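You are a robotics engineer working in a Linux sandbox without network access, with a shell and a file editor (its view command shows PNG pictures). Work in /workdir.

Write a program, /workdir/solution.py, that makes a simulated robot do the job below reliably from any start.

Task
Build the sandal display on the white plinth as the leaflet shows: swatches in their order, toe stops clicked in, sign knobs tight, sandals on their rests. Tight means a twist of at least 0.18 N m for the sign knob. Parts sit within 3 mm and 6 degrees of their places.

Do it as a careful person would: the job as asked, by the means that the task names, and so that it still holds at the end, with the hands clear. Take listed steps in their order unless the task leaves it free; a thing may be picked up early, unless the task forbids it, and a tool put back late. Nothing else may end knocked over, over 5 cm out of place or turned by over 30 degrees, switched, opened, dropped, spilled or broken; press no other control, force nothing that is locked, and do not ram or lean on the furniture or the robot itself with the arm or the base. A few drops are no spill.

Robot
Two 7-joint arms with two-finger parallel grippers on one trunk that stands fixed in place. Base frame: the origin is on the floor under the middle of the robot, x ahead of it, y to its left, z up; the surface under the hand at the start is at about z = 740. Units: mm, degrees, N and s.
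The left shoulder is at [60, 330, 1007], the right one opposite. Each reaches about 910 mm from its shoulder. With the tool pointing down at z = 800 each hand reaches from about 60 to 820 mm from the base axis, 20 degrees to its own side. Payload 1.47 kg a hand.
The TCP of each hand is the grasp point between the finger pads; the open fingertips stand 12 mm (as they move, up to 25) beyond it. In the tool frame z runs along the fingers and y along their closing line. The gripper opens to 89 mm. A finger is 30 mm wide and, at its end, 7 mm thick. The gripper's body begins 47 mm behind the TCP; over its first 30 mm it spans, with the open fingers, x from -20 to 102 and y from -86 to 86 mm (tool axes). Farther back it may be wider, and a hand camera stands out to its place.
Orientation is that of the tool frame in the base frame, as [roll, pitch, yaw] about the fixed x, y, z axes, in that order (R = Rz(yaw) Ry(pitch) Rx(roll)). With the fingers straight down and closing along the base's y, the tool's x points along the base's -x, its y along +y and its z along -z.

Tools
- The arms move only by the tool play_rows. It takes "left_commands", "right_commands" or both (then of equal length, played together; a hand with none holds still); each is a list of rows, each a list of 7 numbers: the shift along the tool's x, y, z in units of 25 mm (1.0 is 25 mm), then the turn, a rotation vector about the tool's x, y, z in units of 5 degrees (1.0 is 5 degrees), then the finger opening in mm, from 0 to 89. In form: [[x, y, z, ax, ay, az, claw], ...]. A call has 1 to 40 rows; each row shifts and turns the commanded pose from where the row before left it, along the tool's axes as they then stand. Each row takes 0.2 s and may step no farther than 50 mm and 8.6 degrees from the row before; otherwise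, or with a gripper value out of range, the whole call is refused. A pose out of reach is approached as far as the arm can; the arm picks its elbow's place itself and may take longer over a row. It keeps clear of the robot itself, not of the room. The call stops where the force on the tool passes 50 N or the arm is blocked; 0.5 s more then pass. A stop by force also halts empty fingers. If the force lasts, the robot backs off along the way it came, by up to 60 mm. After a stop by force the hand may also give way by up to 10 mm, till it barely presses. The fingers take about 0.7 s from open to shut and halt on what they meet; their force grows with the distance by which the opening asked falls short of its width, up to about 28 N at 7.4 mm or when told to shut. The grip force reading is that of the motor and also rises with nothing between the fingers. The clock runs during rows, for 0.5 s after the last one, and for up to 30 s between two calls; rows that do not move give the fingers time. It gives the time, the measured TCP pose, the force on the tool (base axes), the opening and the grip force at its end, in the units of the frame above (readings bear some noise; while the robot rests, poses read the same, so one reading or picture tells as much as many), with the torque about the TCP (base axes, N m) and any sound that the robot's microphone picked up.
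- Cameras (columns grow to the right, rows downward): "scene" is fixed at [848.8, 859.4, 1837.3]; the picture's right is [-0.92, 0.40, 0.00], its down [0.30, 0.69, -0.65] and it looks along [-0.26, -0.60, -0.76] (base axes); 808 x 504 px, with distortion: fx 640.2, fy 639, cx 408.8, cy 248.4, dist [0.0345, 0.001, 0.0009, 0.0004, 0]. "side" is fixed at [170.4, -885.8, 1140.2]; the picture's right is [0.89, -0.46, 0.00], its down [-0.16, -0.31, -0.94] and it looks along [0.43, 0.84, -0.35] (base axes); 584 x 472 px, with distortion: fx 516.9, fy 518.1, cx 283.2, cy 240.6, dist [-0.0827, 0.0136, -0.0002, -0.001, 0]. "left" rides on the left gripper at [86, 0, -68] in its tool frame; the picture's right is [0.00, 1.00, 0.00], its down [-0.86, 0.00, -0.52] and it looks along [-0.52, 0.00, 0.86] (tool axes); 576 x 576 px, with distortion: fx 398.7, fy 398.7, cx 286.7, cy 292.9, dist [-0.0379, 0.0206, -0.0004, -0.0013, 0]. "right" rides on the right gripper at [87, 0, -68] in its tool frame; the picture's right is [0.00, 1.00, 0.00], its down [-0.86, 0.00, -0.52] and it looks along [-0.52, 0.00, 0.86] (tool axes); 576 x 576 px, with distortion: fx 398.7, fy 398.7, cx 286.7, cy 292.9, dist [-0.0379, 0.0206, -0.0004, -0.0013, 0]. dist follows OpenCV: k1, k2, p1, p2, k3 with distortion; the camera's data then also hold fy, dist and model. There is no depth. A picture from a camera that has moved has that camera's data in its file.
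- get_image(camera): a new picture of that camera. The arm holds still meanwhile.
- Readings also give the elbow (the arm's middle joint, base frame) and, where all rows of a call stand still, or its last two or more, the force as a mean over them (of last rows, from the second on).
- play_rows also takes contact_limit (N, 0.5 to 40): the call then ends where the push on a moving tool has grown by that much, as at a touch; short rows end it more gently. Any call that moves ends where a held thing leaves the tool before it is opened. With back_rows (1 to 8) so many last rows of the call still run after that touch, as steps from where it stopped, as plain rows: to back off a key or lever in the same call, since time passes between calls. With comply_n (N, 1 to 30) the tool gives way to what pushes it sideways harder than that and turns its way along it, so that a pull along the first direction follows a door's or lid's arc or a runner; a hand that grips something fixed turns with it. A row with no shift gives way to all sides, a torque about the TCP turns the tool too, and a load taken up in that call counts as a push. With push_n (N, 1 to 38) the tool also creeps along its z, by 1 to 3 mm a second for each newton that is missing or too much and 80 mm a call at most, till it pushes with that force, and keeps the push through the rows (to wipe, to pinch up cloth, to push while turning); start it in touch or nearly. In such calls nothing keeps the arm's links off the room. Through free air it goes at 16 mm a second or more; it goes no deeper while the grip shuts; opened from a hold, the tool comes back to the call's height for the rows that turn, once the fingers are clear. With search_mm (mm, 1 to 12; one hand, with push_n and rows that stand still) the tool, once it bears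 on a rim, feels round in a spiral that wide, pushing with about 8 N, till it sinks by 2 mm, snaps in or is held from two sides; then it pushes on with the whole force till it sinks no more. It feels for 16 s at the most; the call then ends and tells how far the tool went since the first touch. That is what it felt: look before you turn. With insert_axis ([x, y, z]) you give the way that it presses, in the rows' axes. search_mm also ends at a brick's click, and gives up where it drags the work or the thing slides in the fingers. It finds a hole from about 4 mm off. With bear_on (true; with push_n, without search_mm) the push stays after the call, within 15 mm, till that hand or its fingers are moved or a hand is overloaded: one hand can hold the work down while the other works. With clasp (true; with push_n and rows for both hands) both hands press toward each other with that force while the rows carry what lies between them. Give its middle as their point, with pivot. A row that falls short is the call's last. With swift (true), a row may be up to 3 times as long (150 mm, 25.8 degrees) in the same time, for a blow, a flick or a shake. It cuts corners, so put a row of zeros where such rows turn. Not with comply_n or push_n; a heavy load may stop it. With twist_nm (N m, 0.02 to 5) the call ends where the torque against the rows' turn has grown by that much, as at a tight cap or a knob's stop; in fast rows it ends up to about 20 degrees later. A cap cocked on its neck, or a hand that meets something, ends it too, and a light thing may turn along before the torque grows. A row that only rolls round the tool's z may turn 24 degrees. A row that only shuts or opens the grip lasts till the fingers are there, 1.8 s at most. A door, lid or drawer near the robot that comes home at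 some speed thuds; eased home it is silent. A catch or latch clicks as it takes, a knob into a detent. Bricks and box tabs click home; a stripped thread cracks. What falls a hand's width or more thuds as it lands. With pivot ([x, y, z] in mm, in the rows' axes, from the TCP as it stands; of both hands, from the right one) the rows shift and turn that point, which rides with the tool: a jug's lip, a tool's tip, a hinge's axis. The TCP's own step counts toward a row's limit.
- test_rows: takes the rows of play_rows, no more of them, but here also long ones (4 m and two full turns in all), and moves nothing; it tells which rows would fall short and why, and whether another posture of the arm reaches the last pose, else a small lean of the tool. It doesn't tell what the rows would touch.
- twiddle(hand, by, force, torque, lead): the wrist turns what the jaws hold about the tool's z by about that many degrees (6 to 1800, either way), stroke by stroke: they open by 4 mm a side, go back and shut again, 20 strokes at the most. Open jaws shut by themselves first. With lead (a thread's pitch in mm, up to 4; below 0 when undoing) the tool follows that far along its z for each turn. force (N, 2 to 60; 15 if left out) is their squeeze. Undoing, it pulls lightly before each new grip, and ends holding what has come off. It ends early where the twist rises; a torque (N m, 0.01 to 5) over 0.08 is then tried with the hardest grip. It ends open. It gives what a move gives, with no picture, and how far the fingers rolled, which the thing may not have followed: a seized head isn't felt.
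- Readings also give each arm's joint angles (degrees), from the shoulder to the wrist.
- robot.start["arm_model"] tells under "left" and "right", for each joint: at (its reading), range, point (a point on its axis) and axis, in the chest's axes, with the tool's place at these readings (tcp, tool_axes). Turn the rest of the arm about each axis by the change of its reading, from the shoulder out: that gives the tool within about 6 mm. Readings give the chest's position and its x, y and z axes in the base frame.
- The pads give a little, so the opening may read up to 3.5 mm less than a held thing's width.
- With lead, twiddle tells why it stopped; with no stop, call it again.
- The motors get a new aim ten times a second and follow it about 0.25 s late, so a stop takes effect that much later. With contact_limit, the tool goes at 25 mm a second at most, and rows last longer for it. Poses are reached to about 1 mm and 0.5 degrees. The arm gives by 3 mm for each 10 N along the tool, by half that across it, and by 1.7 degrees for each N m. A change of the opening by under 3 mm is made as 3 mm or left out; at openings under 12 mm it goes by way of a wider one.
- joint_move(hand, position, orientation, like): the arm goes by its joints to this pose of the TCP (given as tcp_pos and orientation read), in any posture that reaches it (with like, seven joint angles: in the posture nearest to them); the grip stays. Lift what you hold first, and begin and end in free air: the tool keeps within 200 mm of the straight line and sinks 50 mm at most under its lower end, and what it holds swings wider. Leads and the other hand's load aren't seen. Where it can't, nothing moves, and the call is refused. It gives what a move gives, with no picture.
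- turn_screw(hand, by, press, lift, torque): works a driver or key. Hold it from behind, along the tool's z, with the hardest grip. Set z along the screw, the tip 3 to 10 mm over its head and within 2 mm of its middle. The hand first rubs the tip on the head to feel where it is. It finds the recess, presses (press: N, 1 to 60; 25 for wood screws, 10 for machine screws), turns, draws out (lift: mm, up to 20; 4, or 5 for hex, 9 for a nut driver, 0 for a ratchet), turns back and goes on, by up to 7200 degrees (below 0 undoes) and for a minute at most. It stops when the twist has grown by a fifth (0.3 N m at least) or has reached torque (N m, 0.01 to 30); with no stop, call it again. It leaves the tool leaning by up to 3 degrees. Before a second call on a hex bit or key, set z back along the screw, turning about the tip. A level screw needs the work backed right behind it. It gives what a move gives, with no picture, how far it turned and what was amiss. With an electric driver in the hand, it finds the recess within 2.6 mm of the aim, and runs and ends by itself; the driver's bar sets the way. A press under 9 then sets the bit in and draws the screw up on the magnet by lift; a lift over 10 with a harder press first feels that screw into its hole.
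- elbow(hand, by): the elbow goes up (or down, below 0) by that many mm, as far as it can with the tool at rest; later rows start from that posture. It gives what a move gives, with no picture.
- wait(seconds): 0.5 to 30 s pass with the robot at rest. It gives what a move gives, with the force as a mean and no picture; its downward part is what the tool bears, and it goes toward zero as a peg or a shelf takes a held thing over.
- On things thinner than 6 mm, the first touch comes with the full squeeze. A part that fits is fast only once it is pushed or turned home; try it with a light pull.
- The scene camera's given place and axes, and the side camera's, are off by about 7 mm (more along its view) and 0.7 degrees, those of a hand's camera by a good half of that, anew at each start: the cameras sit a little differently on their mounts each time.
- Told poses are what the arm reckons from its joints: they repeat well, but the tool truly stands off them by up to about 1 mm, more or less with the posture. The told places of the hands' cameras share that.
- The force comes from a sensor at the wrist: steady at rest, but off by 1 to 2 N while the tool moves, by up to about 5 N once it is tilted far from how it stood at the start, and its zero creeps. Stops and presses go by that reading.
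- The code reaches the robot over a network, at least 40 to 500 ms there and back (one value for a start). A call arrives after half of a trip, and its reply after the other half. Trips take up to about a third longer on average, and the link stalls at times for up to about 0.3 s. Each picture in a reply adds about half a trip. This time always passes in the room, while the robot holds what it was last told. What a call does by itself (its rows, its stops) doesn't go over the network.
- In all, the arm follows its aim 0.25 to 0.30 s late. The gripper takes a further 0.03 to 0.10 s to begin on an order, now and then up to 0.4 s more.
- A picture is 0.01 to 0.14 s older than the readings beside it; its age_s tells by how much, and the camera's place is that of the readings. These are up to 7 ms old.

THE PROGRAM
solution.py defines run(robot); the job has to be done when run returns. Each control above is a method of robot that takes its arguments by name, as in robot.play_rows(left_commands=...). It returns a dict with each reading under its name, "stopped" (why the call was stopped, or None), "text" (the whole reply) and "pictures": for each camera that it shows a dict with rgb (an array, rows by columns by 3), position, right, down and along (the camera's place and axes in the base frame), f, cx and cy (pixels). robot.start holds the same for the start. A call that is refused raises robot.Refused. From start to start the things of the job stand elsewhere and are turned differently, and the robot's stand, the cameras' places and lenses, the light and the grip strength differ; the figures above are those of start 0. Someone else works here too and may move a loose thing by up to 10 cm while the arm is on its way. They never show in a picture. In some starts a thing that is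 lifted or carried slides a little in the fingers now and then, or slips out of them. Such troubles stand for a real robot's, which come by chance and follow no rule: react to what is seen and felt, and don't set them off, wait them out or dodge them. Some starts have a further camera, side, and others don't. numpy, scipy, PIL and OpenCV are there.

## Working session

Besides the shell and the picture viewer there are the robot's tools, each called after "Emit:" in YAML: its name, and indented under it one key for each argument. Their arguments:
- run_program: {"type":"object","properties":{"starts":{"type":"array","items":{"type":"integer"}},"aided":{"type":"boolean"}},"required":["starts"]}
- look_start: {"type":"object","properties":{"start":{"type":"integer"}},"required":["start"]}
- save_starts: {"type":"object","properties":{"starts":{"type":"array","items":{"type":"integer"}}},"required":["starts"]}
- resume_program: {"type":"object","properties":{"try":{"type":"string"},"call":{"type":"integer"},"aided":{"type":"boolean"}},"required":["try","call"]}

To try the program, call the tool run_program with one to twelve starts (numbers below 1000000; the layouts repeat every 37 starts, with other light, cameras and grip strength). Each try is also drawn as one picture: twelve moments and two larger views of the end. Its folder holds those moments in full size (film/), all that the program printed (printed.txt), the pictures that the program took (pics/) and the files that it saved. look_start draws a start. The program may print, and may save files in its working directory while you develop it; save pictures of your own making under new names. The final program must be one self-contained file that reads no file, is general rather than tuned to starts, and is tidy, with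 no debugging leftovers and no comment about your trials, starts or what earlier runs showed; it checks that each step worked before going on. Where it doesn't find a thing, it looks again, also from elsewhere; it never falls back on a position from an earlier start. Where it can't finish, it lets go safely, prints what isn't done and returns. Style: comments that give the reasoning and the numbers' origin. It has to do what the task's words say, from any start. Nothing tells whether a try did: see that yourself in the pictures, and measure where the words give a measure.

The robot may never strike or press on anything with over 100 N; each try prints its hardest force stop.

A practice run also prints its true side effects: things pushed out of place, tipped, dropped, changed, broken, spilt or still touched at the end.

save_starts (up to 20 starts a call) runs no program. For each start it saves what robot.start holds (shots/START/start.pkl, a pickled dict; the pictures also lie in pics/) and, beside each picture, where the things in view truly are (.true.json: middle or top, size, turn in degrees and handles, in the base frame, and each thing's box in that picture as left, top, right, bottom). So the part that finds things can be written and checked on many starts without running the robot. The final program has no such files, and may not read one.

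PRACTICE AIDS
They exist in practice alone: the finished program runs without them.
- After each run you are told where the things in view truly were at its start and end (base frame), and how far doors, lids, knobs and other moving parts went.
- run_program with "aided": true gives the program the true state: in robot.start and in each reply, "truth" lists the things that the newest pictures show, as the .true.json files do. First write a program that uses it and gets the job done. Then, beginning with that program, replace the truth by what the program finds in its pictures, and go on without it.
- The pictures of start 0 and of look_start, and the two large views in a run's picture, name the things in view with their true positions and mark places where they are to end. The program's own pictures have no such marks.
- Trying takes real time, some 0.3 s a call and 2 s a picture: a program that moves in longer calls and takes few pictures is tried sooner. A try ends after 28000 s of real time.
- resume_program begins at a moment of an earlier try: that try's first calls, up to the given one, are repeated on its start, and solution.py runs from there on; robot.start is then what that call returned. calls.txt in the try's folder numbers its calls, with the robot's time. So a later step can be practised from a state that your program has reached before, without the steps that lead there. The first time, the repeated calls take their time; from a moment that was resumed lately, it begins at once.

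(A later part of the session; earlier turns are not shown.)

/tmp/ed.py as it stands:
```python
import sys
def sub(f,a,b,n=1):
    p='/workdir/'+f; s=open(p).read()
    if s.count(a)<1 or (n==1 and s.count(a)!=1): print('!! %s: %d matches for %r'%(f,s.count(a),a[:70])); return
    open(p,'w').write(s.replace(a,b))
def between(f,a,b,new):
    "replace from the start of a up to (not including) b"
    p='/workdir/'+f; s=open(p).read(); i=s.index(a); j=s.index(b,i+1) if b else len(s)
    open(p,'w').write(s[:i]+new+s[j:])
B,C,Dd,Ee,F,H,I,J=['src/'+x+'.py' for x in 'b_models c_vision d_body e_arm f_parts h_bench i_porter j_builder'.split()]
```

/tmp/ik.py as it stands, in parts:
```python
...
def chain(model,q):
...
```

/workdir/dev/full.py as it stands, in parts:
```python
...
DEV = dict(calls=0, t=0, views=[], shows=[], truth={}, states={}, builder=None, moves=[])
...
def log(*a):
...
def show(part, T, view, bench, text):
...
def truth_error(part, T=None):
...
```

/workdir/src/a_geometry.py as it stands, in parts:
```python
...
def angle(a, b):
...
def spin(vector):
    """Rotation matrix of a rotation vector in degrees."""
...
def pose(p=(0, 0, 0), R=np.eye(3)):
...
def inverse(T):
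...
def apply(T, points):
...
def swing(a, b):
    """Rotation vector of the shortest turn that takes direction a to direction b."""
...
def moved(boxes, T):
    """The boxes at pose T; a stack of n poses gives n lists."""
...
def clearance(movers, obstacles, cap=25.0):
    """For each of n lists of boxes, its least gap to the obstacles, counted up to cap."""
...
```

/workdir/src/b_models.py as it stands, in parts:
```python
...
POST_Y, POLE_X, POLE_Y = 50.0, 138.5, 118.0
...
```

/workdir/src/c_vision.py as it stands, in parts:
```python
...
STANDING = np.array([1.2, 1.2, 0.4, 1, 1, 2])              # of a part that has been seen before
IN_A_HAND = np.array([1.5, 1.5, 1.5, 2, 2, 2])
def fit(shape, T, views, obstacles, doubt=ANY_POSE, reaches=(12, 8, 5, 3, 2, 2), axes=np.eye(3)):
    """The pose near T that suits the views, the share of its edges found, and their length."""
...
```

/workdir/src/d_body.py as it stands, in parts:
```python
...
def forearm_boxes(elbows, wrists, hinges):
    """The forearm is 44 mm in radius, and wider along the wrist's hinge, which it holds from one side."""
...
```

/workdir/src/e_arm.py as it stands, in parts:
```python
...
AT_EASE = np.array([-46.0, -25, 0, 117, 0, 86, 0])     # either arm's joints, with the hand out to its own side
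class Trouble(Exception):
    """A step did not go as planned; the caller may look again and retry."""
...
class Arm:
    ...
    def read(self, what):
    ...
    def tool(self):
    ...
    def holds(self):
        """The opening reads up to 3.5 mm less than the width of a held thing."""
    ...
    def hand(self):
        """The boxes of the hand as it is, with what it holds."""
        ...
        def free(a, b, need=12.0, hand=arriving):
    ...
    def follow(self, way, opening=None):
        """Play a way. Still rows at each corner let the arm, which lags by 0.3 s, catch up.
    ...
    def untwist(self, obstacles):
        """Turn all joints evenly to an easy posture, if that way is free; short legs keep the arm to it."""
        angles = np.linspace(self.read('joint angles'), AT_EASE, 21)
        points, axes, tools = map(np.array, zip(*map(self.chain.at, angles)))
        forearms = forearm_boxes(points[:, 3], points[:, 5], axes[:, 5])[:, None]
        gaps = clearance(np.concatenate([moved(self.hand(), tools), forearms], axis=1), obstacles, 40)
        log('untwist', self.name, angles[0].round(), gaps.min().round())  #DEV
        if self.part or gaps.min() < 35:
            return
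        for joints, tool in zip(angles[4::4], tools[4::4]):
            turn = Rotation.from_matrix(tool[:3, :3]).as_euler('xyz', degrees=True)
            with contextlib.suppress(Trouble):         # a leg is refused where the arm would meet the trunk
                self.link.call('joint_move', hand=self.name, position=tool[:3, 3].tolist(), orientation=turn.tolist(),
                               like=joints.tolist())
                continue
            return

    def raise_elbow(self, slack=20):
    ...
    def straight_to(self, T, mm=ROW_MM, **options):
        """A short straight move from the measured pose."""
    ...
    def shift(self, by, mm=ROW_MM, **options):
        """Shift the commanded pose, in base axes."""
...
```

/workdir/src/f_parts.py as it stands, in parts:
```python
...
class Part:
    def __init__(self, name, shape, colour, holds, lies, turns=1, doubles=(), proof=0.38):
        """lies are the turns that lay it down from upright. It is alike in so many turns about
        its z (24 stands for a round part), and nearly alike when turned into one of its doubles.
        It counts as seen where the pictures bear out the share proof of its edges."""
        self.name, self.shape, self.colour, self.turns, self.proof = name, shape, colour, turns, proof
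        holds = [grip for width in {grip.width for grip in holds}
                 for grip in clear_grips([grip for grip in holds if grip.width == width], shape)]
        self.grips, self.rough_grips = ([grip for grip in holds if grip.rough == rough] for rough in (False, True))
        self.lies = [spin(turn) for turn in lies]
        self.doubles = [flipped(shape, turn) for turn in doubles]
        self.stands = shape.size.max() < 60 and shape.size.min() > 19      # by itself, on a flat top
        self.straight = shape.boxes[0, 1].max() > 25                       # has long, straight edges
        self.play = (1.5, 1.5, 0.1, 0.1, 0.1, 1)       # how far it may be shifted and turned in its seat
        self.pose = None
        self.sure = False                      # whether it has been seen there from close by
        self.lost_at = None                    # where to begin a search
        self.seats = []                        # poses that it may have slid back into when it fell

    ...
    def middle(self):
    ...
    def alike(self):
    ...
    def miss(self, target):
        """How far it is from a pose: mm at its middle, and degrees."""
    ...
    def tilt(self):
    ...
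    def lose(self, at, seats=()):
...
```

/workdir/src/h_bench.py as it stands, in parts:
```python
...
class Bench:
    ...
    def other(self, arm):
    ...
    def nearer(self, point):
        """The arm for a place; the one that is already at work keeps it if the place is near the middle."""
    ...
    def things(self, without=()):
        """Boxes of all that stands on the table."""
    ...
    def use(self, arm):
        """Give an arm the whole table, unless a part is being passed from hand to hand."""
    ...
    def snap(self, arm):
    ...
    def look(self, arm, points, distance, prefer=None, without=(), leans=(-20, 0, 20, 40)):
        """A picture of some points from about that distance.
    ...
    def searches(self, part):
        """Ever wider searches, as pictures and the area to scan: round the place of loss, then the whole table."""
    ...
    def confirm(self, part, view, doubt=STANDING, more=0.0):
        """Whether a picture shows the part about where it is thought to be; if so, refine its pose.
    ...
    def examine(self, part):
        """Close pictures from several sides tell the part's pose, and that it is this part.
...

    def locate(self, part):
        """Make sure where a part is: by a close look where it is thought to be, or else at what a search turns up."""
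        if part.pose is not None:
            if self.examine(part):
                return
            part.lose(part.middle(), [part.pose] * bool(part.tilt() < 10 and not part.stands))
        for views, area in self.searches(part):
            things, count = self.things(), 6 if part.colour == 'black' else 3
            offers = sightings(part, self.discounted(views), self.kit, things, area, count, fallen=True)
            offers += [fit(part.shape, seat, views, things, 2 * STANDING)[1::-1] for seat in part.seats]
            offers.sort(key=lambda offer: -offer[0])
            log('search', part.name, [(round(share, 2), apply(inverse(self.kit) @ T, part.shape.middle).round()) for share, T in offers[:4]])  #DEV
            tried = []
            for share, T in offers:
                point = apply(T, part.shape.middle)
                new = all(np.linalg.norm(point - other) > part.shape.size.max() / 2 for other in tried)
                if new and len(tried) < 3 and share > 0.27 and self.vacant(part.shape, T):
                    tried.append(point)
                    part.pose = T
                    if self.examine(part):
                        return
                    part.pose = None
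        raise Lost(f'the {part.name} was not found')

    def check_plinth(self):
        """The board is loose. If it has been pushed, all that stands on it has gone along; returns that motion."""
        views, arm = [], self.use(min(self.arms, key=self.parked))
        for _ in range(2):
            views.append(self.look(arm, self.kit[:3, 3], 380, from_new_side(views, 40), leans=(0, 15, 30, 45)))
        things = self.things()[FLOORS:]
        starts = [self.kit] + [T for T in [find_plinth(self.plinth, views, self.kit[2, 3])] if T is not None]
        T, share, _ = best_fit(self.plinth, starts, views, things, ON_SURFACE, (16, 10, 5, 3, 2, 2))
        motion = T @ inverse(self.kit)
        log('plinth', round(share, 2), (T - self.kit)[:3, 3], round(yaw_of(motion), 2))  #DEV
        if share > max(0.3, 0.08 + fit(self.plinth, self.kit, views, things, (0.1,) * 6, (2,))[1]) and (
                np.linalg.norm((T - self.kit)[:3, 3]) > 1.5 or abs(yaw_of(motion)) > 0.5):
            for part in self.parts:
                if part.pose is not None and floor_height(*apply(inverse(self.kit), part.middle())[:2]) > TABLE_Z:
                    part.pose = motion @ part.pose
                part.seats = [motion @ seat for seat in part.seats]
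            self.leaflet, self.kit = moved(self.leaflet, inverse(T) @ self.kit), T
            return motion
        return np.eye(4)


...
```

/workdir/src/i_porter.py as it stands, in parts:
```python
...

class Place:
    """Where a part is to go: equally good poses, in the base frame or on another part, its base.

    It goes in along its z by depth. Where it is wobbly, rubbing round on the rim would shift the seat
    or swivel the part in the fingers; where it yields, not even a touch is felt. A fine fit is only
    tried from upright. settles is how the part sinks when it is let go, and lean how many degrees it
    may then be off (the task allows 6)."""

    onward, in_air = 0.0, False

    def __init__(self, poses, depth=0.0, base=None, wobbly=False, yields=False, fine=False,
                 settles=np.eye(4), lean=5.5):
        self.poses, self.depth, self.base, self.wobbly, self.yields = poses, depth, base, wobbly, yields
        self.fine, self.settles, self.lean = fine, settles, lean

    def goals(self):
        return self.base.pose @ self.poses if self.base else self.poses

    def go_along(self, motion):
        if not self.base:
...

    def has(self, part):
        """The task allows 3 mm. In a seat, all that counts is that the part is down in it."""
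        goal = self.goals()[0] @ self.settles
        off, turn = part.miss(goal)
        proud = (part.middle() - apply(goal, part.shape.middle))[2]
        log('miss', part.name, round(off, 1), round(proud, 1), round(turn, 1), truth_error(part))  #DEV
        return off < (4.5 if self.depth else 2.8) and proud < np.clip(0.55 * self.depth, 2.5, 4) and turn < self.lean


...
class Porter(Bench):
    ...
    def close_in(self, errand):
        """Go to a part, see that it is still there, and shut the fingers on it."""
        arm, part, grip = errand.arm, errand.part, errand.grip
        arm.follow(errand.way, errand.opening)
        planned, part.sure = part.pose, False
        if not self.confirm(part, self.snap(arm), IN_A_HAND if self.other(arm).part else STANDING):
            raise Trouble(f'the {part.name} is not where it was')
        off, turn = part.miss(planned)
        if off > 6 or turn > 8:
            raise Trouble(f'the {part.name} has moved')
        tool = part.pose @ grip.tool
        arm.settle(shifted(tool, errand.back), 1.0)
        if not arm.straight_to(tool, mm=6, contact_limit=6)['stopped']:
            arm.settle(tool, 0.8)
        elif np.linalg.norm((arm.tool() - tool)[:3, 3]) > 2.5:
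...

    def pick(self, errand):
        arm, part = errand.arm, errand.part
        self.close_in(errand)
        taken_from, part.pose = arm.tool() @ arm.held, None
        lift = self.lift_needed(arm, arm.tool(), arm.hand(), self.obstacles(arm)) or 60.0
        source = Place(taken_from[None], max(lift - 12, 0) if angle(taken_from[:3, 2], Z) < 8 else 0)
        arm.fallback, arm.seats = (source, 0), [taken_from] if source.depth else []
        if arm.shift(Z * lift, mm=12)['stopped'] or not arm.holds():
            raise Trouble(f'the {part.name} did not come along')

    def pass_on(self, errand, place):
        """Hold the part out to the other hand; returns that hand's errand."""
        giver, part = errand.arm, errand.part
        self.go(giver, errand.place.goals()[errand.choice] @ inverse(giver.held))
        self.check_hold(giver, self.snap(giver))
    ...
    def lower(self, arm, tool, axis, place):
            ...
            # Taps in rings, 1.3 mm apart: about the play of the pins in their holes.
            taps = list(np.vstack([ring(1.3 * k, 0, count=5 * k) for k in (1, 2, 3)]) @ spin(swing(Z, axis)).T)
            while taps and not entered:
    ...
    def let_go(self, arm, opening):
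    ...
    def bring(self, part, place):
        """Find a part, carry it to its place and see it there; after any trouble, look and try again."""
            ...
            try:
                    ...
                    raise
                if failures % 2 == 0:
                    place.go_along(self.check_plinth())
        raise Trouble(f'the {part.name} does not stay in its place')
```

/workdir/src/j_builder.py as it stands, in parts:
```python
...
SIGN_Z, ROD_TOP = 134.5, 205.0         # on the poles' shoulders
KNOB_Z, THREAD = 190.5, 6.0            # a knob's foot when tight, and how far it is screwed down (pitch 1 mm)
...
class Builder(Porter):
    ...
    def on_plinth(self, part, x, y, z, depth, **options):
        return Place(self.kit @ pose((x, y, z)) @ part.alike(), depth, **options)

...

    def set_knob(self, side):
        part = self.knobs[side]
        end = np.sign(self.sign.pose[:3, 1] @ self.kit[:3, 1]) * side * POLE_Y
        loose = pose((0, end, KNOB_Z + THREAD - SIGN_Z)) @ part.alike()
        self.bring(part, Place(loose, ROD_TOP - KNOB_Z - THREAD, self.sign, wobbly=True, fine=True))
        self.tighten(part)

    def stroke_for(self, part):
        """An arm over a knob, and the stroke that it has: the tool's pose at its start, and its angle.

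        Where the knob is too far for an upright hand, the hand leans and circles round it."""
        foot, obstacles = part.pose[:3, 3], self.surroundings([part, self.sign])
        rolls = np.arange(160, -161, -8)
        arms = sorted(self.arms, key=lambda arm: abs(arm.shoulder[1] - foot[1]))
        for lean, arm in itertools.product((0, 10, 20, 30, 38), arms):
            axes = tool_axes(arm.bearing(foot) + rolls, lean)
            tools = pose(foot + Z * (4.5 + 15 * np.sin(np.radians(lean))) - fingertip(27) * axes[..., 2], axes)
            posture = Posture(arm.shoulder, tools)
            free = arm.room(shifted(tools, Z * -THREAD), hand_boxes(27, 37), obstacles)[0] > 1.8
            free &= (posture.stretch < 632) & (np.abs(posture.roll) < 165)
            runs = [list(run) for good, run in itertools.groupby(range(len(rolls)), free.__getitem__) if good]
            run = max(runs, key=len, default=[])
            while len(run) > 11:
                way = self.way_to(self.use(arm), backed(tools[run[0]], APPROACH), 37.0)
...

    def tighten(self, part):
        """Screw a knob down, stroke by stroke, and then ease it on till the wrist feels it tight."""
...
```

```bash
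cd /workdir; cat > /tmp/e.py <<'EOF'
exec(open('/tmp/ed.py').read())
# 1
sub(I,"""        off, turn = part.miss(goal)
        proud""","""        off, turn = part.miss(goal)
        if self.depth and part.turns == 4:     # a thin bar's turn shows poorly, and its square socket sets it
            turn = angle(part.pose[:3, 2], goal[:3, 2])
        proud""")
# 2
sub(I,"""        if arm.shift(Z * lift, mm=12)['stopped'] or not arm.holds():
            raise Trouble(f'the {part.name} did not come along')
""","""        if arm.shift(Z * lift, mm=12)['stopped'] or not arm.holds():
            raise Trouble(f'the {part.name} did not come along')
        if unloaded - arm.read('contact_force')[2] > 5:        # no part weighs half as much
            arm.straight_to(taken_from @ inverse(arm.held), mm=4)
            self.let_go(arm, errand.opening)
            raise Trouble(f'the {part.name} is wedged and lifts what it stands in')
""")
sub(I,"""        arm, part = errand.arm, errand.part
        self.close_in(errand)
        taken_from""","""        arm, part = errand.arm, errand.part
        unloaded = self.close_in(errand)
        taken_from""")
between(I,"""        \"\"\"Go to a part, see that it is still there, and shut""","        off, turn = part.miss(planned)",'''        """Go to a part, see that it is still there, and shut the fingers on it.

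        Returns the upward force that the wrist read while the hand was still free."""
        arm, part, grip = errand.arm, errand.part, errand.grip
        arm.follow(errand.way, errand.opening)
        planned, part.sure, view = part.pose, False, self.snap(arm)
        unloaded = arm.read('contact_force')[2]
        if not self.confirm(part, view, IN_A_HAND if self.other(arm).part else STANDING):
            # Where a part has gone, none of its edges show. A few may only mean a poor background.
            part.missed += 1
            if part.missed < 2 or fit(part.shape, planned, [view], self.things([part]), STANDING)[1] < part.proof / 2:
                raise Trouble(f'the {part.name} is not where it was')
''')
sub(F,"""        self.lost_at = None                    # where to begin a search
""","""        self.missed = 0                        # how often the last look before a grip has not shown it
        self.lost_at = None                    # where to begin a search
""")
sub(I,"""        taken_from, part.pose = arm.tool() @ arm.held, None
""","""        taken_from, part.pose, part.missed = arm.tool() @ arm.held, None, 0
""")
sub(I,"""        if unloaded - arm.read('contact_force')[2] > 5: ""","""        log('  load', unloaded - arm.read('contact_force')[2])  #DEV
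        if unloaded - arm.read('contact_force')[2] > 5: """)
# 3
between(Ee,"""        \"\"\"Turn all joints evenly to an easy posture""","        for joints, tool in zip(angles[4::4]",'''        """Turn all joints evenly to an easy posture, if that way is free; short legs keep the arm to it.

        Halfway the hand would sink, so the elbow may be straightened there by some degrees."""
        share = np.linspace(0, 1, 21)[:, None]
        for straighter in (0, 20, 35):
            angles = (1 - share) * self.read('joint angles') + share * AT_EASE
            angles[:, 3] -= straighter * np.sin(np.pi * share[:, 0])
            points, axes, tools = map(np.array, zip(*map(self.chain.at, angles)))
            forearms = forearm_boxes(points[:, 3], points[:, 5], axes[:, 5])[:, None]
            gaps = clearance(np.concatenate([moved(self.hand(), tools), forearms], axis=1), obstacles, 40)
            log('untwist', self.name, angles[0].round(), straighter, gaps.min().round())  #DEV
            if gaps.min() > 35 and not self.part:
                break
        else:
            return
''')
# 4
between(H,"    def locate(self, part):","        for views, area in self.searches(part):",'''    def locate(self, part):
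        """Make sure where a part is: by a close look where it is thought to be, or else by a search."""
        if part.pose is not None:
            if self.examine(part):
                return
            part.lose(part.middle(), [part.pose] * bool(part.tilt() < 10 and not part.stands))
        self.check_plinth()                    # a search has to know which edges are accounted for
''')
sub(H,'''        """The board is loose. If it has been pushed, all that stands on it has gone along; returns that motion."""''','''        """The board is loose. If it has been pushed, all that stands on it has gone along."""''')
sub(H,"""            self.leaflet, self.kit = moved(self.leaflet, inverse(T) @ self.kit), T
            return motion
        return np.eye(4)
""","""            self.leaflet = moved(self.leaflet, inverse(T) @ self.kit)
            self.kit[:] = T                    # in place, so that every Place on the plinth goes along
""")
between(I,"class Place:","    def has(self, part):",'''class Place:
    """Where a part is to go: equally good poses in a frame, or on another part, its base.

    It goes in along its z by depth. Where it is wobbly, rubbing round on the rim would shift the seat
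    or swivel the part in the fingers; where it yields, not even a touch is felt. A fine fit is only
    tried from upright. settles is how the part sinks when it is let go, and lean how many degrees it
    may then be off (the task allows 6)."""

    onward, in_air = 0.0, False

    def __init__(self, poses, depth=0.0, base=None, frame=np.eye(4), wobbly=False, yields=False, fine=False,
                 settles=np.eye(4), lean=5.5):
        self.poses, self.depth, self.base, self.frame = poses, depth, base, frame
        self.wobbly, self.yields, self.fine, self.settles, self.lean = wobbly, yields, fine, settles, lean

    def goals(self):
        return (self.base.pose if self.base else self.frame) @ self.poses

''')
sub(I,"""                if failures % 2 == 0:
                    place.go_along(self.check_plinth())
""","""                if failures % 2 == 0:
                    self.check_plinth()
                    part.sure = False
""")
sub(J,"""        return Place(self.kit @ pose((x, y, z)) @ part.alike(), depth, **options)""","""        return Place(pose((x, y, z)) @ part.alike(), depth, frame=self.kit, **options)""")
# 5
between(J,"    def set_knob(self, side):","    def stroke_for(self, part):",'''    def set_knob(self, side):
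        part, (x, y, _) = self.knobs[side], self.sight_pole(side)
        depth = ROD_TOP - KNOB_Z - THREAD
        self.bring(part, self.on_plinth(part, x, y, KNOB_Z + THREAD, depth, wobbly=True, fine=True))
        self.tighten(part)

    def sight_pole(self, side):
        """Where a pole's rod is, in the kit's frame. A picture from the front tells its y, one from the side its x."""
        part, views = self.poles[side], []
        T = self.kit @ pose((POLE_X, side * POLE_Y, 0))
        points = apply(T, [Z * ROD_TOP, Z * (SIGN_Z - 40)])
        arm = self.use(self.nearer(points[0]))
        for slant in (X, -side * Y):
            views.append(self.look(arm, points, 230, lambda sight, tools: 0.4 * angle(sight, 0.7 * slant - Z),
                                   [part, self.sign], leans=(-35, -20, 0, 20, 40, 55)))
        seen, share, _ = fit(part.shape, T, views, self.things([part]), (2, 2, 0.2, 0.15, 0.15, 3), (8, 5, 3, 2, 2))
        log('rod', share, apply(inverse(T) @ seen, Z * ROD_TOP), [view.camera[:3, 2] for view in views], truth_error(part, seen))  #DEV
        for view in views: show(part, seen, view, self, 'rod %.2f' % share)  #DEV
        if share > 0.25:
            part.pose = seen
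        return apply(inverse(self.kit) @ part.pose, Z * ROD_TOP)

''')
# 6
sub(I,"for k in (1, 2, 3)]) @ spin(swing(Z, axis)).T)","for k in (1, 2, 3, 4)]) @ spin(swing(Z, axis)).T)")
EOF
python /tmp/e.py; grep -n "self.kit\b.* = \|self.kit =\|self.kit,.*=\|\.poses\b" src/*.py | cut -c1-170; grep -n "check_plinth" src/*.py dev/*.py | cut -c1-120; ./mk.sh; python dev/unused.py
```

```text
src/h_bench.py:15:        self.kit = None
src/h_bench.py:171:        self.kit, views, touches = kit, [], []
src/h_bench.py:179:            self.kit, found = calibrate(self.plinth, self.kit, own, self.fixtures, False)
src/h_bench.py:187:        self.kit[2, 3] = np.mean(touches)
src/h_bench.py:194:            self.kit = calibrate(self.plinth, self.kit, views, self.fixtures, True)[0]
src/h_bench.py:223:            views.append(self.look(arm, apply(self.kit, (x, y * arm.side, BOARD_Z)), 400, leans=(0, 15, 30, 45),
src/h_bench.py:235:            views.append(self.look(self.use(arm), apply(self.kit, (300, y, 70)), 400, facing, leans=(-40, -25, -10)))
src/h_bench.py:372:            offers = sightings(part, self.discounted(views), self.kit, things, area, count, fallen=True)
src/h_bench.py:405:            self.kit[:] = T                    # in place, so that every Place on the plinth goes along
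src/i_porter.py:24:        self.poses, self.depth, self.base, self.frame = poses, depth, base, frame
src/i_porter.py:28:        return (self.base.pose if self.base else self.frame) @ self.poses
src/i_porter.py:124:        as_it_lies = isinstance(place, Stopover) and abs(angle(place.poses[0, :3, 2], Z) - part.tilt()) < 45
src/i_porter.py:279:            errand = len(stop_at.poses) and self.plan(part, stop_at, limit)
src/h_bench.py:369:        self.check_plinth()                    # a search has to know which edges are accounted for
src/h_bench.py:388:    def check_plinth(self):
src/i_porter.py:566:                    self.check_plinth()
src/j_builder.py:223:        self.check_plinth()
dev/mock.py:41:Bench.check_plinth=lambda s:np.eye(4)
2989 solution.py
unused arg prefer tools
unused local close_in unloaded 2384
unused arg facing tools
unused arg side_on tools
unused arg edge_on tools
```

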